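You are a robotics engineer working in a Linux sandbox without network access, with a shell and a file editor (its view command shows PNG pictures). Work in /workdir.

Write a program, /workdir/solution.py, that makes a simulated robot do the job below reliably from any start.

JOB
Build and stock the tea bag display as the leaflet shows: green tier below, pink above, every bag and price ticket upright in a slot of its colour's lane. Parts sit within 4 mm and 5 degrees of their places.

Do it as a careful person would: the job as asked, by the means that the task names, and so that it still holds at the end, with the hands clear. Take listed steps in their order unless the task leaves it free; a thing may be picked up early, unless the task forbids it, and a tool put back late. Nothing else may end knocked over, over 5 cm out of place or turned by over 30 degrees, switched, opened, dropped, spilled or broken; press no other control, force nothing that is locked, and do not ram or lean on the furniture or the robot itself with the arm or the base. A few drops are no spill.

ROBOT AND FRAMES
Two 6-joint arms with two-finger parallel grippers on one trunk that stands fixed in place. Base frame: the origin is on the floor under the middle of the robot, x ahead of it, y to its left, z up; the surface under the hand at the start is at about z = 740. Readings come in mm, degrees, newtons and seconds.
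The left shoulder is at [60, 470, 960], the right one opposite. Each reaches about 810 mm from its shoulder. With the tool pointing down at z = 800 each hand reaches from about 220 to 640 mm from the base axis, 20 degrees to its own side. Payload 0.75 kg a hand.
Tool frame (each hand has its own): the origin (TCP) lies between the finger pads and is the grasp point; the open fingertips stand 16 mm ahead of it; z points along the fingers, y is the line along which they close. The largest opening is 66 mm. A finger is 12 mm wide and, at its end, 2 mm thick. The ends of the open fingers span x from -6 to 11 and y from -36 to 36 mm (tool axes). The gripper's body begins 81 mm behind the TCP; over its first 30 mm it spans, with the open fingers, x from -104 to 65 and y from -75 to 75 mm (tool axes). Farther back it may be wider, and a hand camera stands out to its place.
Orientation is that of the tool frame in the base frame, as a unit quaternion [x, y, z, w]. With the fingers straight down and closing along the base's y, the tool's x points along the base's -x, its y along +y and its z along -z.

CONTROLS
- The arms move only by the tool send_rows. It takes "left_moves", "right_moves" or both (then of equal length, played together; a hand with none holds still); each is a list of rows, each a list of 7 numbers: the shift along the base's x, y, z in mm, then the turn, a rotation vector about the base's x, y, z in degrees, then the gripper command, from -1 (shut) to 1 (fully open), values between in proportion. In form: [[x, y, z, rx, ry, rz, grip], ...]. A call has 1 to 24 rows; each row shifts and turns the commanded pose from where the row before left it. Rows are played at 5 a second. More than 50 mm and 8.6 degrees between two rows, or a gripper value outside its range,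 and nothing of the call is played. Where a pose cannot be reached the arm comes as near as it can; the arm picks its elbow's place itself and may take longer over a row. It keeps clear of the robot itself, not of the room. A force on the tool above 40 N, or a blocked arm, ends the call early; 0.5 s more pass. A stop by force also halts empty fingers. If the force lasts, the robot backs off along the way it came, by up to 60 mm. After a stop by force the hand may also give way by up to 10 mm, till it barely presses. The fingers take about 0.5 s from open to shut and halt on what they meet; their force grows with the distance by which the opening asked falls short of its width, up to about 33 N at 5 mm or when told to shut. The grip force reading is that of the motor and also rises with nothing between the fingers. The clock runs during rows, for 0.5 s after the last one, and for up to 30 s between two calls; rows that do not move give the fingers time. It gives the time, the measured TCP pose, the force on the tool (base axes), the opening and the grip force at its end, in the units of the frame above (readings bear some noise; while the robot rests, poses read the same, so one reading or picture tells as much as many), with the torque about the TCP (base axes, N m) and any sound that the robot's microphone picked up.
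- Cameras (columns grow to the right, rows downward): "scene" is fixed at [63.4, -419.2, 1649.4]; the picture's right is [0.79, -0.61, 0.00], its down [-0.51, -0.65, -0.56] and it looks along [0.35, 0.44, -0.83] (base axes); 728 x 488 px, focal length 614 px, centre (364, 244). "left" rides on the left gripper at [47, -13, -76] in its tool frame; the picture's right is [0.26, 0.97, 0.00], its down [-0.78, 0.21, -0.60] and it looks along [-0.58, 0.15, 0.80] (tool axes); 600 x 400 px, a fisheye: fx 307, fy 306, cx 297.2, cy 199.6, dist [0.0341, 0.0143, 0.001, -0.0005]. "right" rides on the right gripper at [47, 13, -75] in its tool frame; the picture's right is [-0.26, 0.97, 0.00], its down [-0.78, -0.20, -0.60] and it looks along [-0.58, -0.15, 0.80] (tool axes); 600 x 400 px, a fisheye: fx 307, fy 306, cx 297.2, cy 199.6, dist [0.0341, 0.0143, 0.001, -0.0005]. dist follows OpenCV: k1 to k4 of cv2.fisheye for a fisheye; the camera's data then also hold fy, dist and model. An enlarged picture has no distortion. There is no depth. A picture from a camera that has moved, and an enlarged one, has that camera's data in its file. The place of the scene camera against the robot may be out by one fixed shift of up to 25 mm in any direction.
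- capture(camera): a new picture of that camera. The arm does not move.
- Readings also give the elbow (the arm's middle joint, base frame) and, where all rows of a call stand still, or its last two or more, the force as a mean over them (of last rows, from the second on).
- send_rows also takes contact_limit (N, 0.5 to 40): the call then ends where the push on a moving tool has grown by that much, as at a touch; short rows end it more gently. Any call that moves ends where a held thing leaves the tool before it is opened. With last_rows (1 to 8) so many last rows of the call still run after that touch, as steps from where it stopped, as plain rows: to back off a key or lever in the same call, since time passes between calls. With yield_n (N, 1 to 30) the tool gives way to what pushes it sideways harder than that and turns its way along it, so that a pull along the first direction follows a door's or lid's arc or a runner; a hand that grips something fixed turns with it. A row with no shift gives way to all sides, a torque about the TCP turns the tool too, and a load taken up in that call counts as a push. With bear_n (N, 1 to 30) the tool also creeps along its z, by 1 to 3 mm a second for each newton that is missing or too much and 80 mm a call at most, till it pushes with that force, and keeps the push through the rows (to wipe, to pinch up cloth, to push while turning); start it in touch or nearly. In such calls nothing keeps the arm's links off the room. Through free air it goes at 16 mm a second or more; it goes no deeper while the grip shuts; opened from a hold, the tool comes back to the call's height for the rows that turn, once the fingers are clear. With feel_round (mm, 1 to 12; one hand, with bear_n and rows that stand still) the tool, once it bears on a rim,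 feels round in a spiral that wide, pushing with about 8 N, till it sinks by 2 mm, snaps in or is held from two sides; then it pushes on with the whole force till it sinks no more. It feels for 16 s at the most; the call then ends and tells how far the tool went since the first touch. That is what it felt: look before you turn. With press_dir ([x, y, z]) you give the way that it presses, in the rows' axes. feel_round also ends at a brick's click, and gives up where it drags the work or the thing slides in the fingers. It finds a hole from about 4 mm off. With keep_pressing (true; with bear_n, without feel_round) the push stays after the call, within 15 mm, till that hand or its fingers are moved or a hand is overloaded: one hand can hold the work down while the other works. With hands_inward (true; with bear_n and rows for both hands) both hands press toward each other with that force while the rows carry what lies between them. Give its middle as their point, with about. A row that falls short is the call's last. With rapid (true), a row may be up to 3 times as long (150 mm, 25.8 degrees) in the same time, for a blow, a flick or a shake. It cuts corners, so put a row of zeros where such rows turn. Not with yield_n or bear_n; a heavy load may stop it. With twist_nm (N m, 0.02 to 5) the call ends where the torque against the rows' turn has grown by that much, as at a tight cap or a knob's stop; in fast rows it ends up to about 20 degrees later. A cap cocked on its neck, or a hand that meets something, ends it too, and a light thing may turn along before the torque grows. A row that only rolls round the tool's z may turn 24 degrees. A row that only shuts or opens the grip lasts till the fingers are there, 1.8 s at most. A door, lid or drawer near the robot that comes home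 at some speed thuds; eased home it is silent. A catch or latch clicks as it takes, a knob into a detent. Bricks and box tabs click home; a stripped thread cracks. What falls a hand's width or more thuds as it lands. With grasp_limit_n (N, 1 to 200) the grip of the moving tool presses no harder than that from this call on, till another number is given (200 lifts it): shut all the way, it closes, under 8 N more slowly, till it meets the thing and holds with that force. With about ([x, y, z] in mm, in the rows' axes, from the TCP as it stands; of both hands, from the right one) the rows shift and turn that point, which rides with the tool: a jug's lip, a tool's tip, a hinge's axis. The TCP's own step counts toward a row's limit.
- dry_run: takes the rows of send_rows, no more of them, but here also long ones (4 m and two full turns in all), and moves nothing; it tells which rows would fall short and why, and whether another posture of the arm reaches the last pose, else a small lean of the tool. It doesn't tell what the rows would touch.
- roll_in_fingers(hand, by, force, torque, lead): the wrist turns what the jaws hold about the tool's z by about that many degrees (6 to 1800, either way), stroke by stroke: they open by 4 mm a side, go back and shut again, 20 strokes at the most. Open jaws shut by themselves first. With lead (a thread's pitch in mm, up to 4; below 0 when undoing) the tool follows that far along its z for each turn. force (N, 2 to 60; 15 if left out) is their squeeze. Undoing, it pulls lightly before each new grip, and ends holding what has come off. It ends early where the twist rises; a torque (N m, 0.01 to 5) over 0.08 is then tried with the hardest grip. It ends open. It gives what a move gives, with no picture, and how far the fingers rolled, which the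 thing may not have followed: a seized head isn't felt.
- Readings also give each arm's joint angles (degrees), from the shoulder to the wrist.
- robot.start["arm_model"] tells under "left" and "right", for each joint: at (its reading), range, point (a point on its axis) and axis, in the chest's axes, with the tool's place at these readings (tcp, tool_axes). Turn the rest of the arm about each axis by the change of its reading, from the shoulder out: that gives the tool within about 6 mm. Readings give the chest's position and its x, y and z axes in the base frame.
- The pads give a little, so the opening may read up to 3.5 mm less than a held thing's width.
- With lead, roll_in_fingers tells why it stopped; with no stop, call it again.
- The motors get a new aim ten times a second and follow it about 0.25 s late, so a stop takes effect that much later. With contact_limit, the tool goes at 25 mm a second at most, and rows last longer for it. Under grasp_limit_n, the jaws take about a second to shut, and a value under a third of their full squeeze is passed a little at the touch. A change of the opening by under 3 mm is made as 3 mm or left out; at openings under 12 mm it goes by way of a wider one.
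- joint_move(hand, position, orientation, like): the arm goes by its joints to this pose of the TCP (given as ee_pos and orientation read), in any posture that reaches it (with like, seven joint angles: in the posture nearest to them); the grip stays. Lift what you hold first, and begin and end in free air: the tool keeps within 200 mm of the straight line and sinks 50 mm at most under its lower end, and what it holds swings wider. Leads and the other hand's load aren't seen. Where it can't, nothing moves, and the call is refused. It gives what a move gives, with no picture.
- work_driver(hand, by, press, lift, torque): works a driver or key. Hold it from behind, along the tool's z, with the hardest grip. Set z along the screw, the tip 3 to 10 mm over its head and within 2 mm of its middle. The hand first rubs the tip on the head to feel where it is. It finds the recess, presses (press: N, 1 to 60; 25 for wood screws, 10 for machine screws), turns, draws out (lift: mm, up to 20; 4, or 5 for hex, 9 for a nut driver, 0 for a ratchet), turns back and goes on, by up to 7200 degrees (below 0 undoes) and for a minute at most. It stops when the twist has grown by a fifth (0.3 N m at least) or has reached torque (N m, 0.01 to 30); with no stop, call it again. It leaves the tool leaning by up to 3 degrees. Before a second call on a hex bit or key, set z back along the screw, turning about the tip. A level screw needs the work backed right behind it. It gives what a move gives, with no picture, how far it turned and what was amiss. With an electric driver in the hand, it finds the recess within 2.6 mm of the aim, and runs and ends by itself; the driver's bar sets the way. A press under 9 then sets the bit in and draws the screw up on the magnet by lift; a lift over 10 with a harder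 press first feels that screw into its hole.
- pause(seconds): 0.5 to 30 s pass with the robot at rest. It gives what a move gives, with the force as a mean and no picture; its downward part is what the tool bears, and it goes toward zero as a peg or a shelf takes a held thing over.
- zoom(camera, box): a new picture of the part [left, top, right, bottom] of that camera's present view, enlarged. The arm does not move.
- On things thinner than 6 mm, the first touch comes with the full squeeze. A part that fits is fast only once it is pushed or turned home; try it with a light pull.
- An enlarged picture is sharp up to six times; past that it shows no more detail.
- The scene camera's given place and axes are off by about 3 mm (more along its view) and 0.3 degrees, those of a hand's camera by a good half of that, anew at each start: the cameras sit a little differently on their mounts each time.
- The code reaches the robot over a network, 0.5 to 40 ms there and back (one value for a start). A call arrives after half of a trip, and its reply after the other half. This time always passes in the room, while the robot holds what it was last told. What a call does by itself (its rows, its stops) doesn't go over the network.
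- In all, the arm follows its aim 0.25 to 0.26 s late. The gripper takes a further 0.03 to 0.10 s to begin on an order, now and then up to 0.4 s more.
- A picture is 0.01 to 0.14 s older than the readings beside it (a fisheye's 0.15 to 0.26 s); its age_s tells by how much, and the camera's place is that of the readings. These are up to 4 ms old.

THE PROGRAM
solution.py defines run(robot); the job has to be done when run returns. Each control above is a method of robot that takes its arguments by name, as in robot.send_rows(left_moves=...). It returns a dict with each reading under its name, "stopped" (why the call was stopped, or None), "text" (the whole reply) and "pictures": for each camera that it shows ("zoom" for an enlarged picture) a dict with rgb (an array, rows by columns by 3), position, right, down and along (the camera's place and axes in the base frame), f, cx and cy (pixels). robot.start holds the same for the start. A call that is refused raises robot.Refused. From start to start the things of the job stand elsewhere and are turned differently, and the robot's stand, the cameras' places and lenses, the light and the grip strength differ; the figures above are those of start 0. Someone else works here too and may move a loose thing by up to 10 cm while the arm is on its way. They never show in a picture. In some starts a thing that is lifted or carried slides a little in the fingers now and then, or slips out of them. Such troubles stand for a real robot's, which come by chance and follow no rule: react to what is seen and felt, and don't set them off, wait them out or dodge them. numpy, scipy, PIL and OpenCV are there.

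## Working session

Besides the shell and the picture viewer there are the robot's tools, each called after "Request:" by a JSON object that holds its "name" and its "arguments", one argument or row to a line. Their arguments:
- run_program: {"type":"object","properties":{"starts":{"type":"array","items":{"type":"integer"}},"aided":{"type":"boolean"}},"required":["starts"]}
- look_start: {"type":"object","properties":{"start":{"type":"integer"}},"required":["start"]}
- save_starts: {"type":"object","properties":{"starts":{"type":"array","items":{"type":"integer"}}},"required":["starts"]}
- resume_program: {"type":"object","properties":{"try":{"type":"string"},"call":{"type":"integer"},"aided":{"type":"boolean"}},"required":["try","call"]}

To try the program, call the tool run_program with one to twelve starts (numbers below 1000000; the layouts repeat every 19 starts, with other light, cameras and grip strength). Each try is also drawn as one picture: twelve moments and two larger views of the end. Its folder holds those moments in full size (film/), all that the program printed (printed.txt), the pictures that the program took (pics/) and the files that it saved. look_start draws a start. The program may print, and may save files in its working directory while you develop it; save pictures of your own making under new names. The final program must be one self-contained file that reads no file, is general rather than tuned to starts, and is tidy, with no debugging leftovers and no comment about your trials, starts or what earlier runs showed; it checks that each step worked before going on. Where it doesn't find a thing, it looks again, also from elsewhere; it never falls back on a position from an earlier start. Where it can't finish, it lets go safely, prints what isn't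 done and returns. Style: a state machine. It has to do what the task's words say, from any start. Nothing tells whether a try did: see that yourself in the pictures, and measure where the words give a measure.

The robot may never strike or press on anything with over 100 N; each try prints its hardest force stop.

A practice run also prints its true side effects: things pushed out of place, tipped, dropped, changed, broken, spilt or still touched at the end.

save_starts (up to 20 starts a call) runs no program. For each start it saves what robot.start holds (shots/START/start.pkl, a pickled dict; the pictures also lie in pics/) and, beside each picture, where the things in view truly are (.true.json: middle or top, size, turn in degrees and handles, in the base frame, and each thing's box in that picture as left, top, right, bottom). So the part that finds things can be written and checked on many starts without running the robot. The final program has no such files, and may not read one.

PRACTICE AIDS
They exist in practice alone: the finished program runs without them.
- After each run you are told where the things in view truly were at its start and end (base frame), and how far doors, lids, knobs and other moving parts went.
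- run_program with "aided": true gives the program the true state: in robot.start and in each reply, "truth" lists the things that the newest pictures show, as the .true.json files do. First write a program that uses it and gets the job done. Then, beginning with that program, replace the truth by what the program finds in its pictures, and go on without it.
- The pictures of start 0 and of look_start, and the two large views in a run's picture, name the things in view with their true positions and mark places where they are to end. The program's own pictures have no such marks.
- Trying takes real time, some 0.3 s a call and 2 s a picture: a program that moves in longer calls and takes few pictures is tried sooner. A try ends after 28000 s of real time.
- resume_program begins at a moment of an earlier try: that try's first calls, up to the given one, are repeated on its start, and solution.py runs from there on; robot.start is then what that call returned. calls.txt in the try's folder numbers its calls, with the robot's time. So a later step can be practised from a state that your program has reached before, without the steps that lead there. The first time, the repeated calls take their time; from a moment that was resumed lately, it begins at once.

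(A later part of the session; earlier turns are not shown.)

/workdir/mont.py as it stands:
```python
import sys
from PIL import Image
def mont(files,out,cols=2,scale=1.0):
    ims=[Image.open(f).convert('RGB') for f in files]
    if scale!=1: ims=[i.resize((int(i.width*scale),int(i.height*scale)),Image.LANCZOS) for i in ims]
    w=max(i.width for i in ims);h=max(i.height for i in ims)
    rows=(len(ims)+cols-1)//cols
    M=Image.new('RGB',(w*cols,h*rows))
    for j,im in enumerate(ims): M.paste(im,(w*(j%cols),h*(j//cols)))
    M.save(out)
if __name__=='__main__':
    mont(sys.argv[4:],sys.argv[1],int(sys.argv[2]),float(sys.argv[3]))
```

Request:
{"name": "run_program", "arguments": {
  "starts": [172,173,174,175,176,177,178,179,180,181,182,183]
}}

```text
start 172: the program ran to its end; ended at 1091 s after 539 calls; force stops 0; side effects: none; picture: runs/036_start172/film.png
truly, at the start (base frame, mm): green rack tier middle [531.0, -35.0, 761.0], turned -85.0 degrees; pink rack tier middle [352.0, -31.0, 761.0], turned -90.0 degrees; yellow-tagged tea bag middle [325.0, 200.0, 799.0], turned -86.0 degrees; red-tagged tea bag middle [371.0, 204.0, 799.0], turned -86.0 degrees; blue-tagged tea bag middle [417.0, 207.0, 799.0], turned -86.0 degrees; blue-tagged tea bag middle [463.0, 211.0, 799.0], turned -86.0 degrees; yellow-tagged tea bag middle [509.0, 214.0, 799.0], turned -86.0 degrees; red-tagged tea bag middle [555.0, 217.0, 799.0], turned -86.0 degrees; red-tagged tea bag middle [348.0, -289.0, 799.0], turned -89.0 degrees; blue-tagged tea bag middle [394.0, -289.0, 799.0], turned -89.0 degrees; yellow-tagged tea bag middle [440.0, -288.0, 799.0], turned -89.0 degrees; red-tagged tea bag middle [486.0, -287.0, 799.0], turned -89.0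 degrees; yellow-tagged tea bag middle [532.0, -286.0, 799.0], turned -89.0 degrees; blue-tagged tea bag middle [578.0, -285.0, 799.0], turned -89.0 degrees; rack post middle [564.0, -415.0, 815.0], turned -99.0 degrees; rack post middle [611.0, -423.0, 815.0], turned -99.0 degrees
truly, at the end (base frame, mm): green rack tier middle [351.0, -21.0, 761.0], turned -89.0 degrees; pink rack tier middle [351.0, -20.0, 900.0], turned -89.0 degrees; yellow-tagged tea bag middle [326.0, -20.0, 816.0], turned -89.0 degrees; red-tagged tea bag middle [377.0, 63.0, 954.0], turned -89.0 degrees; blue-tagged tea bag middle [325.0, -103.0, 816.0], turned -89.0 degrees; blue-tagged tea bag middle [378.0, -104.0, 816.0], turned -89.0 degrees; yellow-tagged tea bag middle [375.0, -21.0, 816.0], turned -89.0 degrees; red-tagged tea bag middle [325.0, 63.0, 954.0], turned -90.0 degrees; red-tagged tea bag middle [326.0, 61.0, 816.0], turned -89.0 degrees; blue-tagged tea bag middle [378.0, -102.0, 954.0], turned -89.0 degrees; yellow-tagged tea bag middle [378.0, -20.0, 954.0], turned -89.0 degrees; red-tagged tea bag middle [376.0, 62.0, 816.0], turned -89.0 degrees; yellow-tagged tea bag middle [328.0, -20.0, 954.0], turned -89.0 degrees; blue-tagged tea bag middle [328.0, -103.0, 954.0], turned -89.0 degrees; rack post middle [400.0, 125.0, 829.0], turned 12.0 degrees; rack post middle [303.0, -166.0, 829.0], turned -148.0 degrees
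The display is built and stocked.

start 173: the program ran to its end; ended at 1062 s after 541 calls; force stops 0; side effects: none; picture: runs/036_start173/film.png
truly, at the start (base frame, mm): green rack tier middle [538.0, -13.0, 761.0], turned -87.0 degrees; pink rack tier middle [362.0, -2.0, 761.0], turned -86.0 degrees; yellow-tagged tea bag middle [333.0, 260.0, 799.0], turned -93.0 degrees; red-tagged tea bag middle [379.0, 257.0, 799.0], turned -93.0 degrees; blue-tagged tea bag middle [425.0, 255.0, 799.0], turned -93.0 degrees; blue-tagged tea bag middle [471.0, 253.0, 799.0], turned -93.0 degrees; yellow-tagged tea bag middle [517.0, 251.0, 799.0], turned -93.0 degrees; red-tagged tea bag middle [563.0, 249.0, 799.0], turned -93.0 degrees; red-tagged tea bag middle [361.0, -252.0, 799.0], turned -88.0 degrees; blue-tagged tea bag middle [407.0, -251.0, 799.0], turned -88.0 degrees; yellow-tagged tea bag middle [453.0, -249.0, 799.0], turned -88.0 degrees; red-tagged tea bag middle [499.0, -248.0, 799.0], turned -88.0 degrees; yellow-tagged tea bag middle [545.0, -246.0, 799.0], turned -88.0 degrees; blue-tagged tea bag middle [591.0, -245.0, 799.0], turned -88.0 degrees; rack post middle [441.0, -345.0, 815.0], turned -89.0 degrees; rack post middle [489.0, -345.0, 815.0], turned -89.0 degrees
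truly, at the end (base frame, mm): green rack tier middle [360.0, -6.0, 761.0], turned -91.0 degrees; pink rack tier middle [360.0, -6.0, 900.0], turned -91.0 degrees; yellow-tagged tea bag middle [387.0, -8.0, 816.0], turned -91.0 degrees; red-tagged tea bag middle [388.0, 75.0, 954.0], turned -90.0 degrees; blue-tagged tea bag middle [335.0, -88.0, 816.0], turned -90.0 degrees; blue-tagged tea bag middle [384.0, -91.0, 816.0], turned -91.0 degrees; yellow-tagged tea bag middle [337.0, -6.0, 954.0], turned -90.0 degrees; red-tagged tea bag middle [337.0, 75.0, 954.0], turned -91.0 degrees; red-tagged tea bag middle [386.0, 76.0, 816.0], turned -90.0 degrees; blue-tagged tea bag middle [335.0, -89.0, 954.0], turned -91.0 degrees; yellow-tagged tea bag middle [336.0, -6.0, 816.0], turned -91.0 degrees; red-tagged tea bag middle [338.0, 77.0, 816.0], turned -91.0 degrees; yellow-tagged tea bag middle [385.0, -5.0, 954.0], turned -91.0 degrees; blue-tagged tea bag middle [385.0, -90.0, 954.0], turned -91.0 degrees; rack post middle [308.0, -151.0, 829.0], turned -50.0 degrees; rack post middle [408.0, -152.0, 829.0], turned 9.0 degrees
The display is built and stocked.

start 174: the program ran to its end; ended at 734 s after 381 calls; force stops 0; side effects: none; picture: runs/036_start174/film.png
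truly, at the start (base frame, mm): green rack tier middle [570.0, -67.0, 761.0], turned -90.0 degrees; pink rack tier middle [409.0, -41.0, 761.0], turned -93.0 degrees; yellow-tagged tea bag middle [391.0, 195.0, 799.0], turned -87.0 degrees; red-tagged tea bag middle [437.0, 197.0, 799.0], turned -87.0 degrees; blue-tagged tea bag middle [483.0, 200.0, 799.0], turned -87.0 degrees; blue-tagged tea bag middle [529.0, 203.0, 799.0], turned -87.0 degrees; yellow-tagged tea bag middle [575.0, 205.0, 799.0], turned -87.0 degrees; red-tagged tea bag middle [621.0, 208.0, 799.0], turned -87.0 degrees; red-tagged tea bag middle [375.0, -300.0, 799.0], turned -89.0 degrees; blue-tagged tea bag middle [421.0, -299.0, 799.0], turned -89.0 degrees; yellow-tagged tea bag middle [467.0, -298.0, 799.0], turned -89.0 degrees; red-tagged tea bag middle [513.0, -297.0, 799.0], turned -89.0 degrees; yellow-tagged tea bag middle [559.0, -295.0, 799.0], turned -89.0 degrees; blue-tagged tea bag middle [605.0, -294.0, 799.0], turned -89.0 degrees; rack post middle [592.0, -436.0, 815.0], turned -98.0 degrees; rack post middle [639.0, -443.0, 815.0], turned -98.0 degrees
truly, at the end (base frame, mm): green rack tier middle [410.0, -26.0, 761.0], turned -90.0 degrees; pink rack tier middle [556.0, -21.0, 761.0], turned -90.0 degrees; yellow-tagged tea bag middle [391.0, 195.0, 799.0], turned -87.0 degrees; red-tagged tea bag middle [437.0, 197.0, 799.0], turned -87.0 degrees; blue-tagged tea bag middle [386.0, -109.0, 816.0], turned -90.0 degrees; blue-tagged tea bag middle [436.0, -109.0, 816.0], turned -90.0 degrees; yellow-tagged tea bag middle [385.0, -24.0, 816.0], turned -90.0 degrees; red-tagged tea bag middle [621.0, 208.0, 799.0], turned -87.0 degrees; red-tagged tea bag middle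 [385.0, 57.0, 816.0], turned -90.0 degrees; blue-tagged tea bag middle [421.0, -299.0, 799.0], turned -89.0 degrees; yellow-tagged tea bag middle [436.0, -25.0, 816.0], turned -89.0 degrees; red-tagged tea bag middle [435.0, 57.0, 816.0], turned -90.0 degrees; yellow-tagged tea bag middle [559.0, -295.0, 799.0], turned -89.0 degrees; blue-tagged tea bag middle [605.0, -294.0, 799.0], turned -89.0 degrees; rack post middle [458.0, 119.0, 829.0], turned 13.0 degrees; rack post middle [550.0, -458.0, 766.0], turned -119.0 degrees
Setback: the right arm was stopped: stopped in row 11 (right hand): the held thing left the tool; the commanded pose is now the measured one
Setback: the right arm was stopped: stopped in row 8 (right hand): the held thing left the tool; the commanded pose is now the measured one
The post was not found.
Not done: posts (2 of 4 in place); pink tier on the posts (0 of 1 in place); pink tier's bags (0 of 6 in place); price tickets (0 of 3 in place)

start 175: the program ran to its end; ended at 1105 s after 555 calls; force stops 0; side effects: none; picture: runs/036_start175/film.png
truly, at the start (base frame, mm): green rack tier middle [535.0, -50.0, 761.0], turned -90.0 degrees; pink rack tier middle [376.0, -46.0, 761.0], turned -90.0 degrees; yellow-tagged tea bag middle [324.0, 211.0, 799.0], turned -97.0 degrees; red-tagged tea bag middle [370.0, 205.0, 799.0], turned -97.0 degrees; blue-tagged tea bag middle [416.0, 200.0, 799.0], turned -97.0 degrees; blue-tagged tea bag middle [461.0, 195.0, 799.0], turned -97.0 degrees; yellow-tagged tea bag middle [507.0, 189.0, 799.0], turned -97.0 degrees; red-tagged tea bag middle [553.0, 184.0, 799.0], turned -97.0 degrees; red-tagged tea bag middle [309.0, -273.0, 799.0], turned -91.0 degrees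; blue-tagged tea bag middle [355.0, -273.0, 799.0], turned -91.0 degrees; yellow-tagged tea bag middle [401.0, -274.0, 799.0], turned -91.0 degrees; red-tagged tea bag middle [447.0, -275.0, 799.0], turned -91.0 degrees; yellow-tagged tea bag middle [493.0, -276.0, 799.0], turned -91.0 degrees; blue-tagged tea bag middle [539.0, -277.0, 799.0], turned -91.0 degrees; rack post middle [369.0, -384.0, 815.0], turned -112.0 degrees; rack post middle [414.0, -402.0, 815.0], turned -112.0 degrees
truly, at the end (base frame, mm): green rack tier middle [376.0, -25.0, 761.0], turned -90.0 degrees; pink rack tier middle [377.0, -24.0, 900.0], turned -90.0 degrees; yellow-tagged tea bag middle [403.0, -25.0, 816.0], turned -90.0 degrees; red-tagged tea bag middle [352.0, 59.0, 954.0], turned -91.0 degrees; blue-tagged tea bag middle [351.0, -109.0, 816.0], turned -90.0 degrees; blue-tagged tea bag middle [401.0, -108.0, 816.0], turned -90.0 degrees; yellow-tagged tea bag middle [353.0, -26.0, 816.0], turned -90.0 degrees; red-tagged tea bag middle [404.0, 58.0, 954.0], turned -90.0 degrees; red-tagged tea bag middle [351.0, 58.0, 816.0], turned -90.0 degrees; blue-tagged tea bag middle [403.0, -107.0, 954.0], turned -90.0 degrees; yellow-tagged tea bag middle [352.0, -24.0, 954.0], turned -90.0 degrees; red-tagged tea bag middle [401.0, 57.0, 816.0], turned -90.0 degrees; yellow-tagged tea bag middle [402.0, -24.0, 954.0], turned -90.0 degrees; blue-tagged tea bag middle [352.0, -107.0, 954.0], turned -90.0 degrees; rack post middle [326.0, -169.0, 829.0], turned -89.0 degrees; rack post middle [327.0, 120.0, 829.0], turned 170.0 degrees
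The display is built and stocked.

start 176: the program ran to its end; ended at 1183 s after 592 calls; force stops 0; side effects: none; picture: runs/036_start176/film.png
truly, at the start (base frame, mm): green rack tier middle [535.0, 50.0, 761.0], turned -90.0 degrees; pink rack tier middle [380.0, 49.0, 761.0], turned -90.0 degrees; yellow-tagged tea bag middle [313.0, 313.0, 799.0], turned -93.0 degrees; red-tagged tea bag middle [359.0, 311.0, 799.0], turned -93.0 degrees; blue-tagged tea bag middle [405.0, 308.0, 799.0], turned -93.0 degrees; blue-tagged tea bag middle [451.0, 306.0, 799.0], turned -93.0 degrees; yellow-tagged tea bag middle [497.0, 303.0, 799.0], turned -93.0 degrees; red-tagged tea bag middle [543.0, 300.0, 799.0], turned -93.0 degrees; red-tagged tea bag middle [309.0, -191.0, 799.0], turned -87.0 degrees; blue-tagged tea bag middle [355.0, -188.0, 799.0], turned -87.0 degrees; yellow-tagged tea bag middle [401.0, -186.0, 799.0], turned -87.0 degrees; red-tagged tea bag middle [447.0, -183.0, 799.0], turned -87.0 degrees; yellow-tagged tea bag middle [493.0, -181.0, 799.0], turned -87.0 degrees; blue-tagged tea bag middle [539.0, -178.0, 799.0], turned -87.0 degrees; rack post middle [486.0, -332.0, 815.0], turned -83.0 degrees; rack post middle [533.0, -327.0, 815.0], turned -83.0 degrees
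truly, at the end (base frame, mm): green rack tier middle [379.0, 42.0, 761.0], turned -91.0 degrees; pink rack tier middle [379.0, 43.0, 900.0], turned -90.0 degrees; yellow-tagged tea bag middle [354.0, 42.0, 954.0], turned -90.0 degrees; red-tagged tea bag middle [405.0, 124.0, 954.0], turned -90.0 degrees; blue-tagged tea bag middle [355.0, -42.0, 816.0], turned -90.0 degrees; blue-tagged tea bag middle [405.0, -42.0, 816.0], turned -91.0 degrees; yellow-tagged tea bag middle [405.0, 41.0, 954.0], turned -91.0 degrees; red-tagged tea bag middle [406.0, 124.0, 816.0], turned -90.0 degrees; red-tagged tea bag middle [355.0, 126.0, 954.0], turned -91.0 degrees; blue-tagged tea bag middle [355.0, -40.0, 954.0], turned -90.0 degrees; yellow-tagged tea bag middle [353.0, 42.0, 816.0], turned -90.0 degrees; red-tagged tea bag middle [353.0, 124.0, 816.0], turned -90.0 degrees; yellow-tagged tea bag middle [405.0, 43.0, 816.0], turned -91.0 degrees; blue-tagged tea bag middle [404.0, -40.0, 954.0], turned -90.0 degrees; rack post middle [430.0, 187.0, 829.0], turned 90.0 degrees; rack post middle [328.0, -102.0, 829.0], turned -10.0 degrees
The display is built and stocked.

start 177: the program ran to its end; ended at 1071 s after 532 calls; force stops 0; side effects: none; picture: runs/036_start177/film.png
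truly, at the start (base frame, mm): green rack tier middle [530.0, -40.0, 761.0], turned -93.0 degrees; pink rack tier middle [360.0, -30.0, 761.0], turned -93.0 degrees; yellow-tagged tea bag middle [403.0, 197.0, 799.0], turned -87.0 degrees; red-tagged tea bag middle [449.0, 200.0, 799.0], turned -87.0 degrees; blue-tagged tea bag middle [495.0, 203.0, 799.0], turned -87.0 degrees; blue-tagged tea bag middle [541.0, 206.0, 799.0], turned -87.0 degrees; yellow-tagged tea bag middle [587.0, 208.0, 799.0], turned -87.0 degrees; red-tagged tea bag middle [633.0, 211.0, 799.0], turned -87.0 degrees; red-tagged tea bag middle [358.0, -293.0, 799.0], turned -92.0 degrees; blue-tagged tea bag middle [404.0, -295.0, 799.0], turned -92.0 degrees; yellow-tagged tea bag middle [450.0, -297.0, 799.0], turned -92.0 degrees; red-tagged tea bag middle [496.0, -298.0, 799.0], turned -92.0 degrees; yellow-tagged tea bag middle [542.0, -300.0, 799.0], turned -92.0 degrees; blue-tagged tea bag middle [588.0, -302.0, 799.0], turned -92.0 degrees; rack post middle [520.0, -394.0, 815.0], turned -84.0 degrees; rack post middle [568.0, -389.0, 815.0], turned -84.0 degrees
truly, at the end (base frame, mm): green rack tier middle [357.0, -25.0, 761.0], turned -90.0 degrees; pink rack tier middle [357.0, -25.0, 900.0], turned -90.0 degrees; yellow-tagged tea bag middle [333.0, -25.0, 816.0], turned -90.0 degrees; red-tagged tea bag middle [331.0, 58.0, 954.0], turned -91.0 degrees; blue-tagged tea bag middle [333.0, -107.0, 816.0], turned -90.0 degrees; blue-tagged tea bag middle [381.0, -108.0, 816.0], turned -91.0 degrees; yellow-tagged tea bag middle [382.0, -24.0, 816.0], turned -90.0 degrees; red-tagged tea bag middle [381.0, 60.0, 954.0], turned -90.0 degrees; red-tagged tea bag middle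 [332.0, 57.0, 816.0], turned -90.0 degrees; blue-tagged tea bag middle [383.0, -106.0, 954.0], turned -90.0 degrees; yellow-tagged tea bag middle [383.0, -24.0, 954.0], turned -90.0 degrees; red-tagged tea bag middle [383.0, 60.0, 816.0], turned -90.0 degrees; yellow-tagged tea bag middle [333.0, -24.0, 954.0], turned -90.0 degrees; blue-tagged tea bag middle [331.0, -108.0, 954.0], turned -90.0 degrees; rack post middle [307.0, 121.0, 829.0], turned 90.0 degrees; rack post middle [407.0, -170.0, 829.0], turned 10.0 degrees
The display is built and stocked.

start 178: the program ran to its end; ended at 1173 s after 576 calls; force stops 0; side effects: none; picture: runs/036_start178/film.png
truly, at the start (base frame, mm): green rack tier middle [539.0, 98.0, 761.0], turned -99.0 degrees; pink rack tier middle [353.0, 85.0, 761.0], turned -87.0 degrees; yellow-tagged tea bag middle [310.0, 355.0, 799.0], turned -96.0 degrees; red-tagged tea bag middle [356.0, 351.0, 799.0], turned -96.0 degrees; blue-tagged tea bag middle [402.0, 346.0, 799.0], turned -96.0 degrees; blue-tagged tea bag middle [448.0, 341.0, 799.0], turned -96.0 degrees; yellow-tagged tea bag middle [493.0, 337.0, 799.0], turned -96.0 degrees; red-tagged tea bag middle [539.0, 332.0, 799.0], turned -96.0 degrees; red-tagged tea bag middle [330.0, -145.0, 799.0], turned -90.0 degrees; blue-tagged tea bag middle [376.0, -145.0, 799.0], turned -90.0 degrees; yellow-tagged tea bag middle [422.0, -145.0, 799.0], turned -90.0 degrees; red-tagged tea bag middle [468.0, -145.0, 799.0], turned -90.0 degrees; yellow-tagged tea bag middle [514.0, -145.0, 799.0], turned -90.0 degrees; blue-tagged tea bag middle [560.0, -145.0, 799.0], turned -90.0 degrees; rack post middle [467.0, -280.0, 815.0], turned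 -87.0 degrees; rack post middle [515.0, -278.0, 815.0], turned -87.0 degrees
truly, at the end (base frame, mm): green rack tier middle [353.0, 74.0, 761.0], turned -90.0 degrees; pink rack tier middle [354.0, 73.0, 900.0], turned -90.0 degrees; yellow-tagged tea bag middle [328.0, 72.0, 954.0], turned -90.0 degrees; red-tagged tea bag middle [380.0, 156.0, 954.0], turned -90.0 degrees; blue-tagged tea bag middle [329.0, -11.0, 816.0], turned -90.0 degrees; blue-tagged tea bag middle [378.0, -10.0, 816.0], turned -89.0 degrees; yellow-tagged tea bag middle [379.0, 73.0, 954.0], turned -90.0 degrees; red-tagged tea bag middle [379.0, 157.0, 816.0], turned -90.0 degrees; red-tagged tea bag middle [329.0, 155.0, 954.0], turned -90.0 degrees; blue-tagged tea bag middle [329.0, -10.0, 954.0], turned -90.0 degrees; yellow-tagged tea bag middle [327.0, 74.0, 816.0], turned -90.0 degrees; red-tagged tea bag middle [330.0, 156.0, 816.0], turned -90.0 degrees; blue-tagged tea bag middle [379.0, -10.0, 954.0], turned -90.0 degrees; rack post middle [303.0, 218.0, 829.0], turned 51.0 degrees; rack post middle [405.0, -71.0, 829.0], turned 10.0 degrees; rack post middle [403.0, 218.0, 829.0], turned 150.0 degrees
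The display is built and stocked.

start 179: the program ran to its end; ended at 1064 s after 538 calls; force stops 0; side effects: none; picture: runs/036_start179/film.png
truly, at the start (base frame, mm): green rack tier middle [535.0, 0.0, 761.0], turned -90.0 degrees; pink rack tier middle [362.0, -1.0, 761.0], turned -96.0 degrees; yellow-tagged tea bag middle [350.0, 233.0, 799.0], turned -83.0 degrees; red-tagged tea bag middle [396.0, 239.0, 799.0], turned -83.0 degrees; blue-tagged tea bag middle [441.0, 245.0, 799.0], turned -83.0 degrees; blue-tagged tea bag middle [487.0, 250.0, 799.0], turned -83.0 degrees; yellow-tagged tea bag middle [533.0, 256.0, 799.0], turned -83.0 degrees; red-tagged tea bag middle [578.0, 262.0, 799.0], turned -83.0 degrees; red-tagged tea bag middle [321.0, -232.0, 799.0], turned -97.0 degrees; blue-tagged tea bag middle [367.0, -238.0, 799.0], turned -97.0 degrees; yellow-tagged tea bag middle [412.0, -243.0, 799.0], turned -97.0 degrees; red-tagged tea bag middle [458.0, -248.0, 799.0], turned -97.0 degrees; yellow-tagged tea bag middle [504.0, -253.0, 799.0], turned -97.0 degrees; blue-tagged tea bag middle [550.0, -259.0, 799.0], turned -97.0 degrees; rack post middle [485.0, -399.0, 815.0], turned -88.0 degrees; rack post middle [533.0, -397.0, 815.0], turned -88.0 degrees
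truly, at the end (base frame, mm): green rack tier middle [358.0, -2.0, 761.0], turned -90.0 degrees; pink rack tier middle [358.0, -2.0, 900.0], turned -90.0 degrees; yellow-tagged tea bag middle [334.0, -2.0, 816.0], turned -90.0 degrees; red-tagged tea bag middle [333.0, 81.0, 954.0], turned -91.0 degrees; blue-tagged tea bag middle [334.0, -84.0, 816.0], turned -90.0 degrees; blue-tagged tea bag middle [382.0, -85.0, 816.0], turned -90.0 degrees; yellow-tagged tea bag middle [384.0, -3.0, 954.0], turned -90.0 degrees; red-tagged tea bag middle [385.0, 79.0, 954.0], turned -90.0 degrees; red-tagged tea bag middle [384.0, 82.0, 816.0], turned -90.0 degrees; blue-tagged tea bag middle [333.0, -83.0, 954.0], turned -91.0 degrees; yellow-tagged tea bag middle [383.0, 0.0, 816.0], turned -91.0 degrees; red-tagged tea bag middle [335.0, 82.0, 816.0], turned -91.0 degrees; yellow-tagged tea bag middle [334.0, -2.0, 954.0], turned -91.0 degrees; blue-tagged tea bag middle [383.0, -86.0, 954.0], turned -91.0 degrees; rack post middle [310.0, 143.0, 829.0], turned 89.0 degrees; rack post middle [408.0, -147.0, 829.0], turned 10.0 degrees
The display is built and stocked.

start 180: the program ran to its end; ended at 1136 s after 571 calls; force stops 0; side effects: none; picture: runs/036_start180/film.png
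truly, at the start (base frame, mm): green rack tier middle [529.0, 71.0, 761.0], turned -90.0 degrees; pink rack tier middle [367.0, 70.0, 761.0], turned -85.0 degrees; yellow-tagged tea bag middle [381.0, 312.0, 799.0], turned -93.0 degrees; red-tagged tea bag middle [427.0, 309.0, 799.0], turned -93.0 degrees; blue-tagged tea bag middle [473.0, 307.0, 799.0], turned -93.0 degrees; blue-tagged tea bag middle [519.0, 304.0, 799.0], turned -93.0 degrees; yellow-tagged tea bag middle [565.0, 302.0, 799.0], turned -93.0 degrees; red-tagged tea bag middle [611.0, 299.0, 799.0], turned -93.0 degrees; red-tagged tea bag middle [327.0, -191.0, 799.0], turned -87.0 degrees; blue-tagged tea bag middle [373.0, -188.0, 799.0], turned -87.0 degrees; yellow-tagged tea bag middle [419.0, -186.0, 799.0], turned -87.0 degrees; red-tagged tea bag middle [465.0, -184.0, 799.0], turned -87.0 degrees; yellow-tagged tea bag middle [511.0, -182.0, 799.0], turned -87.0 degrees; blue-tagged tea bag middle [557.0, -179.0, 799.0], turned -87.0 degrees; rack post middle [431.0, -339.0, 815.0], turned -77.0 degrees; rack post middle [478.0, -329.0, 815.0], turned -77.0 degrees
truly, at the end (base frame, mm): green rack tier middle [366.0, 37.0, 761.0], turned -90.0 degrees; pink rack tier middle [366.0, 36.0, 900.0], turned -90.0 degrees; yellow-tagged tea bag middle [341.0, 37.0, 954.0], turned -90.0 degrees; red-tagged tea bag middle [342.0, 119.0, 954.0], turned -90.0 degrees; blue-tagged tea bag middle [342.0, -48.0, 816.0], turned -90.0 degrees; blue-tagged tea bag middle [392.0, -46.0, 816.0], turned -90.0 degrees; yellow-tagged tea bag middle [393.0, 35.0, 954.0], turned -90.0 degrees; red-tagged tea bag middle [391.0, 120.0, 954.0], turned -90.0 degrees; red-tagged tea bag middle [390.0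, 119.0, 816.0], turned -91.0 degrees; blue-tagged tea bag middle [340.0, -46.0, 954.0], turned -90.0 degrees; yellow-tagged tea bag middle [341.0, 37.0, 815.0], turned -90.0 degrees; red-tagged tea bag middle [342.0, 119.0, 816.0], turned -90.0 degrees; yellow-tagged tea bag middle [391.0, 36.0, 816.0], turned -91.0 degrees; blue-tagged tea bag middle [391.0, -46.0, 954.0], turned -91.0 degrees; rack post middle [316.0, 182.0, 829.0], turned 90.0 degrees; rack post middle [415.0, -108.0, 829.0], turned 29.0 degrees
The display is built and stocked.

start 181: the program ran to its end; ended at 1126 s after 561 calls; force stops 0; side effects: none; picture: runs/036_start181/film.png
truly, at the start (base frame, mm): green rack tier middle [584.0, -42.0, 761.0], turned -87.0 degrees; pink rack tier middle [424.0, -49.0, 761.0], turned -90.0 degrees; yellow-tagged tea bag middle [384.0, 187.0, 799.0], turned -87.0 degrees; red-tagged tea bag middle [429.0, 190.0, 799.0], turned -87.0 degrees; blue-tagged tea bag middle [475.0, 192.0, 799.0], turned -87.0 degrees; blue-tagged tea bag middle [521.0, 194.0, 799.0], turned -87.0 degrees; yellow-tagged tea bag middle [567.0, 196.0, 799.0], turned -87.0 degrees; red-tagged tea bag middle [613.0, 198.0, 799.0], turned -87.0 degrees; red-tagged tea bag middle [377.0, -308.0, 799.0], turned -89.0 degrees; blue-tagged tea bag middle [423.0, -307.0, 799.0], turned -89.0 degrees; yellow-tagged tea bag middle [468.0, -306.0, 799.0], turned -89.0 degrees; red-tagged tea bag middle [514.0, -304.0, 799.0], turned -89.0 degrees; yellow-tagged tea bag middle [560.0, -303.0, 799.0], turned -89.0 degrees; blue-tagged tea bag middle [606.0, -302.0, 799.0], turned -89.0 degrees; rack post middle [547.0, -413.0, 815.0], turned -114.0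 degrees; rack post middle [591.0, -433.0, 815.0], turned -114.0 degrees
truly, at the end (base frame, mm): green rack tier middle [422.0, -36.0, 761.0], turned -90.0 degrees; pink rack tier middle [422.0, -35.0, 900.0], turned -90.0 degrees; yellow-tagged tea bag middle [397.0, -37.0, 954.0], turned -90.0 degrees; red-tagged tea bag middle [399.0, 47.0, 954.0], turned -90.0 degrees; blue-tagged tea bag middle [398.0, -119.0, 816.0], turned -90.0 degrees; blue-tagged tea bag middle [448.0, -118.0, 816.0], turned -90.0 degrees; yellow-tagged tea bag middle [398.0, -36.0, 816.0], turned -90.0 degrees; red-tagged tea bag middle [449.0, 49.0, 954.0], turned -90.0 degrees; red-tagged tea bag middle [446.0, 49.0, 816.0], turned -91.0 degrees; blue-tagged tea bag middle [398.0, -117.0, 954.0], turned -90.0 degrees; red-tagged tea bag middle [398.0, 47.0, 816.0], turned -89.0 degrees; yellow-tagged tea bag middle [448.0, -35.0, 954.0], turned -90.0 degrees; blue-tagged tea bag middle [448.0, -118.0, 954.0], turned -90.0 degrees; rack post middle [473.0, 109.0, 829.0], turned 10.0 degrees; rack post middle [373.0, -181.0, 829.0], turned 10.0 degrees; rack post middle [472.0, -181.0, 829.0], turned 10.0 degrees
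The display is built and stocked.

start 182: the program ran to its end; ended at 1117 s after 560 calls; force stops 0; side effects: none; picture: runs/036_start182/film.png
truly, at the start (base frame, mm): green rack tier middle [535.0, 40.0, 761.0], turned -85.0 degrees; pink rack tier middle [360.0, 28.0, 761.0], turned -94.0 degrees; yellow-tagged tea bag middle [328.0, 301.0, 799.0], turned -92.0 degrees; red-tagged tea bag middle [373.0, 299.0, 799.0], turned -92.0 degrees; blue-tagged tea bag middle [419.0, 297.0, 799.0], turned -92.0 degrees; blue-tagged tea bag middle [465.0, 295.0, 799.0], turned -92.0 degrees; yellow-tagged tea bag middle [511.0, 293.0, 799.0], turned -92.0 degrees; red-tagged tea bag middle [557.0, 292.0, 799.0], turned -92.0 degrees; red-tagged tea bag middle [298.0, -208.0, 799.0], turned -91.0 degrees; blue-tagged tea bag middle [344.0, -209.0, 799.0], turned -91.0 degrees; yellow-tagged tea bag middle [390.0, -210.0, 799.0], turned -91.0 degrees; red-tagged tea bag middle [436.0, -211.0, 799.0], turned -91.0 degrees; yellow-tagged tea bag middle [482.0, -212.0, 799.0], turned -91.0 degrees; blue-tagged tea bag middle [528.0, -213.0, 799.0], turned -91.0 degrees; rack post middle [494.0, -314.0, 815.0], turned -95.0 degrees; rack post middle [542.0, -318.0, 815.0], turned -95.0 degrees
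truly, at the end (base frame, mm): green rack tier middle [360.0, 11.0, 761.0], turned -90.0 degrees; pink rack tier middle [360.0, 11.0, 900.0], turned -90.0 degrees; yellow-tagged tea bag middle [336.0, 10.0, 954.0], turned -90.0 degrees; red-tagged tea bag middle [386.0, 93.0, 954.0], turned -90.0 degrees; blue-tagged tea bag middle [334.0, -71.0, 816.0], turned -90.0 degrees; blue-tagged tea bag middle [385.0, -72.0, 816.0], turned -90.0 degrees; yellow-tagged tea bag middle [385.0, 10.0, 954.0], turned -90.0 degrees; red-tagged tea bag middle [334.0, 92.0, 954.0], turned -92.0 degrees; red-tagged tea bag middle [336.0, 93.0, 816.0], turned -90.0 degrees; blue-tagged tea bag middle [386.0, -70.0, 954.0], turned -90.0 degrees; yellow-tagged tea bag middle [385.0, 11.0, 816.0], turned -90.0 degrees; red-tagged tea bag middle [384.0, 93.0, 816.0], turned -90.0 degrees; blue-tagged tea bag middle [336.0, -72.0, 954.0], turned -90.0 degrees; rack post middle [310.0, 155.0, 829.0], turned 89.0 degrees; rack post middle [410.0, -134.0, 829.0], turned 29.0 degrees; rack post middle [310.0, -134.0, 829.0], turned -49.0 degrees
The display is built and stocked.

start 183: the program ran to its end; ended at 1090 s after 550 calls; force stops 0; side effects: none; picture: runs/036_start183/film.png
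truly, at the start (base frame, mm): green rack tier middle [535.0, -50.0, 761.0], turned -90.0 degrees; pink rack tier middle [370.0, -50.0, 761.0], turned -90.0 degrees; yellow-tagged tea bag middle [310.0, 178.0, 799.0], turned -82.0 degrees; red-tagged tea bag middle [356.0, 185.0, 799.0], turned -82.0 degrees; blue-tagged tea bag middle [401.0, 191.0, 799.0], turned -82.0 degrees; blue-tagged tea bag middle [447.0, 198.0, 799.0], turned -82.0 degrees; yellow-tagged tea bag middle [492.0, 205.0, 799.0], turned -82.0 degrees; red-tagged tea bag middle [538.0, 211.0, 799.0], turned -82.0 degrees; red-tagged tea bag middle [312.0, -277.0, 799.0], turned -93.0 degrees; blue-tagged tea bag middle [358.0, -280.0, 799.0], turned -93.0 degrees; yellow-tagged tea bag middle [404.0, -283.0, 799.0], turned -93.0 degrees; red-tagged tea bag middle [450.0, -285.0, 799.0], turned -93.0 degrees; yellow-tagged tea bag middle [496.0, -288.0, 799.0], turned -93.0 degrees; blue-tagged tea bag middle [542.0, -291.0, 799.0], turned -93.0 degrees; rack post middle [372.0, -445.0, 815.0], turned -50.0 degrees; rack post middle [409.0, -414.0, 815.0], turned -50.0 degrees
truly, at the end (base frame, mm): green rack tier middle [368.0, -45.0, 761.0], turned -89.0 degrees; pink rack tier middle [368.0, -45.0, 900.0], turned -89.0 degrees; yellow-tagged tea bag middle [344.0, -46.0, 816.0], turned -89.0 degrees; red-tagged tea bag middle [341.0, 37.0, 954.0], turned -90.0 degrees; blue-tagged tea bag middle [344.0, -129.0, 816.0], turned -89.0 degrees; blue-tagged tea bag middle [394.0, -129.0, 816.0], turned -89.0 degrees; yellow-tagged tea bag middle [394.0, -45.0, 815.0], turned -90.0 degrees; red-tagged tea bag middle [393.0, 36.0, 954.0], turned -89.0 degrees; red-tagged tea bag middle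 [342.0, 39.0, 816.0], turned -89.0 degrees; blue-tagged tea bag middle [394.0, -127.0, 954.0], turned -89.0 degrees; yellow-tagged tea bag middle [344.0, -45.0, 954.0], turned -89.0 degrees; red-tagged tea bag middle [393.0, 37.0, 816.0], turned -90.0 degrees; yellow-tagged tea bag middle [394.0, -45.0, 954.0], turned -90.0 degrees; blue-tagged tea bag middle [344.0, -127.0, 954.0], turned -89.0 degrees; rack post middle [420.0, -190.0, 829.0], turned 21.0 degrees; rack post middle [319.0, -191.0, 829.0], turned -19.0 degrees
The display is built and stocked.
```

View /workdir/runs/036_start174/film.png

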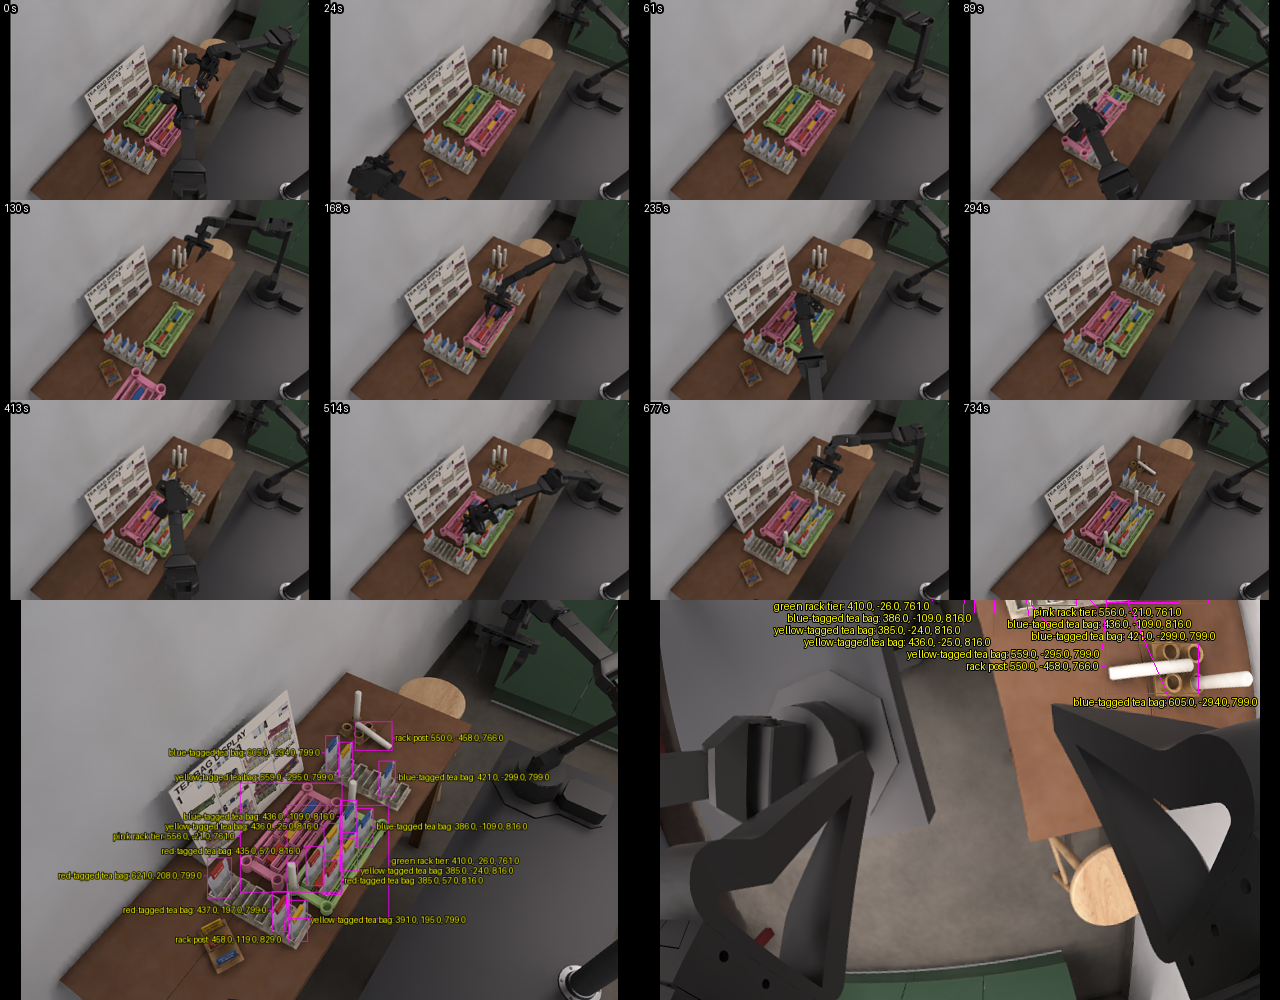

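```bash
cd /workdir && ls runs/036_start174 && grep -n "" runs/036_start174/calls.txt | sed -n 225,300p | cut -c1-170
```

```text
calls.txt
film
film.png
pics
printed.txt
solution.py
225:225 430.5 s send_rows
226:226 431.3 s joint_move
227:227 434.7 s send_rows
228:228 437.9 s send_rows
229:229 438.6 s joint_move
230:230 443.4 s send_rows
231:231 448.0 s send_rows
232:232 448.0 s capture
233:233 449.8 s send_rows
234:234 452.6 s send_rows
235:235 454.7 s send_rows
236:236 457.6 s send_rows
237:237 459.1 s pause
238:238 460.1 s send_rows
239:239 462.4 s send_rows
240:240 463.1 s joint_move
241:241 467.2 s send_rows
242:242 471.1 s send_rows
243:243 475.1 s send_rows
244:244 476.0 s send_rows
245:245 476.0 s capture
246:246 480.5 s send_rows
247:247 481.2 s joint_move
248:248 485.5 s send_rows
249:249 489.7 s send_rows
250:250 493.6 s send_rows
251:251 493.6 s capture
252:252 496.4 s send_rows
253:253 498.0 s send_rows
254:254 499.7 s send_rows
255:255 502.4 s send_rows
256:256 502.4 s capture
257:257 503.3 s joint_move
258:258 508.6 s send_rows
259:259 513.6 s send_rows
260:260 513.6 s capture
261:261 515.8 s send_rows
262:262 517.9 s send_rows
263:263 519.9 s send_rows
264:264 521.6 s send_rows
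265:265 522.5 s send_rows
266:266 525.2 s send_rows
267:267 525.3 s capture
268:268 528.5 s joint_move
269:269 534.5 s send_rows
270:270 539.4 s send_rows
271:271 544.1 s send_rows
272:272 544.2 s capture
273:273 546.2 s send_rows
274:274 548.7 s send_rows
275:275 550.5 s send_rows
276:276 552.2 s send_rows
277:277 554.9 s send_rows
278:278 554.9 s capture
279:279 555.8 s joint_move
280:280 560.7 s send_rows
281:281 564.8 s send_rows
282:282 568.9 s send_rows
283:283 569.0 s capture
284:284 571.3 s send_rows
285:285 572.8 s send_rows
286:286 574.5 s send_rows
287:287 576.7 s send_rows
288:288 578.6 s send_rows
289:289 580.3 s send_rows
290:290 581.2 s send_rows
291:291 584.0 s send_rows
292:292 584.0 s capture
293:293 586.5 s joint_move
294:294 589.9 s send_rows
295:295 592.9 s send_rows
296:296 592.9 s capture
297:297 595.7 s send_rows
298:298 597.8 s send_rows
299:299 600.7 s send_rows
300:300 600.7 s capture
```

```bash
cd /workdir && sed -n 300,325p runs/036_start174/calls.txt | tr '\n' ';'; echo; ls runs/036_start174/pics/*.png | sed 's/.*\///' | tr '\n' ' ' | cut -c 700-; cd runs/036_start174/pics && python3 ../../../mont.py /workdir/m.png 3 0.8 232_*.png 245_*.png 251_*.png 256_*.png 283_*.png 292_*.png 296_*.png 300_*.png $(ls *.png | awk -F_ '$1>300' | head -1)
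```

```text
300 600.7 s capture;301 601.6 s joint_move;302 606.4 s send_rows;303 608.0 s pause;304 608.9 s send_rows;305 611.4 s send_rows;306 612.1 s joint_move;307 616.8 s send_rows;308 621.1 s send_rows;309 622.0 s send_rows;310 622.1 s capture;311 623.0 s joint_move;312 626.1 s send_rows;313 626.2 s capture;314 627.0 s joint_move;315 630.5 s send_rows;316 630.5 s capture;317 631.4 s joint_move;318 635.4 s send_rows;319 635.4 s capture;320 636.3 s joint_move;321 640.1 s send_rows;322 640.1 s capture;323 641.0 s joint_move;324 645.2 s send_rows;325 645.2 s capture;
t.png 273_right.png 287_right.png 294_right.png 299_right.png 304_right.png 311_right.png 317_right.png 323_right.png 328_right.png 338_right.png 342_right.png 346_right.png 357_right.png 360_right.png 363_right.png 366_right.png 370_right.png 373_right.png 376_right.png 379_right.png 382_right.png 385_right.png 388_right.png 391_right.png 395_right.png 401_left.png 404_left.png 407_left.png 410_left.png 413_left.png 416_left.png 420_left.png 423_left.png 426_left.png 429_left.png Traceback (most recent call last):
  File "/workdir/runs/036_start174/pics/../../../mont.py", line 12, in <module>
    mont(sys.argv[4:],sys.argv[1],int(sys.argv[2]),float(sys.argv[3]))
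    ~~~~^^^^^^^^^^^^^^^^^^^^^^^^^^^^^^^^^^^^^^^^^^^^^^^^^^^^^^^^^^^^^^
  File "/workdir/runs/036_start174/pics/../../../mont.py", line 4, in mont
    ims=[Image.open(f).convert('RGB') for f in files]
         ~~~~~~~~~~^^^
    fp = builtins.open(filename, "rb")
FileNotFoundError: [Errno 2] No such file or directory: '232_*.png'
```

View /workdir/m.png

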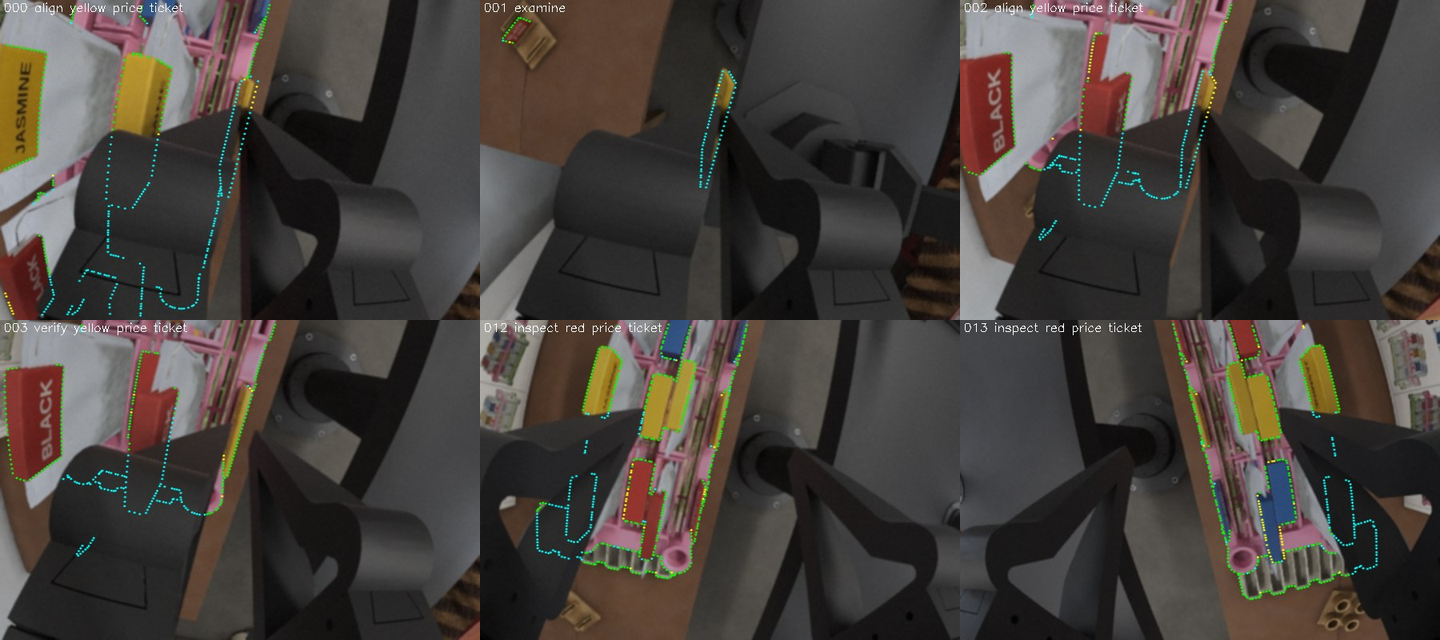

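```bash
cd /workdir/runs/036_start174/pics && python3 ../../../mont.py /workdir/m.png 3 0.8 273_right.png 323_right.png 328_right.png 338_right.png 342_right.png 346_right.png 357_right.png 360_right.png 363_right.png
```

```text
(no output)
```

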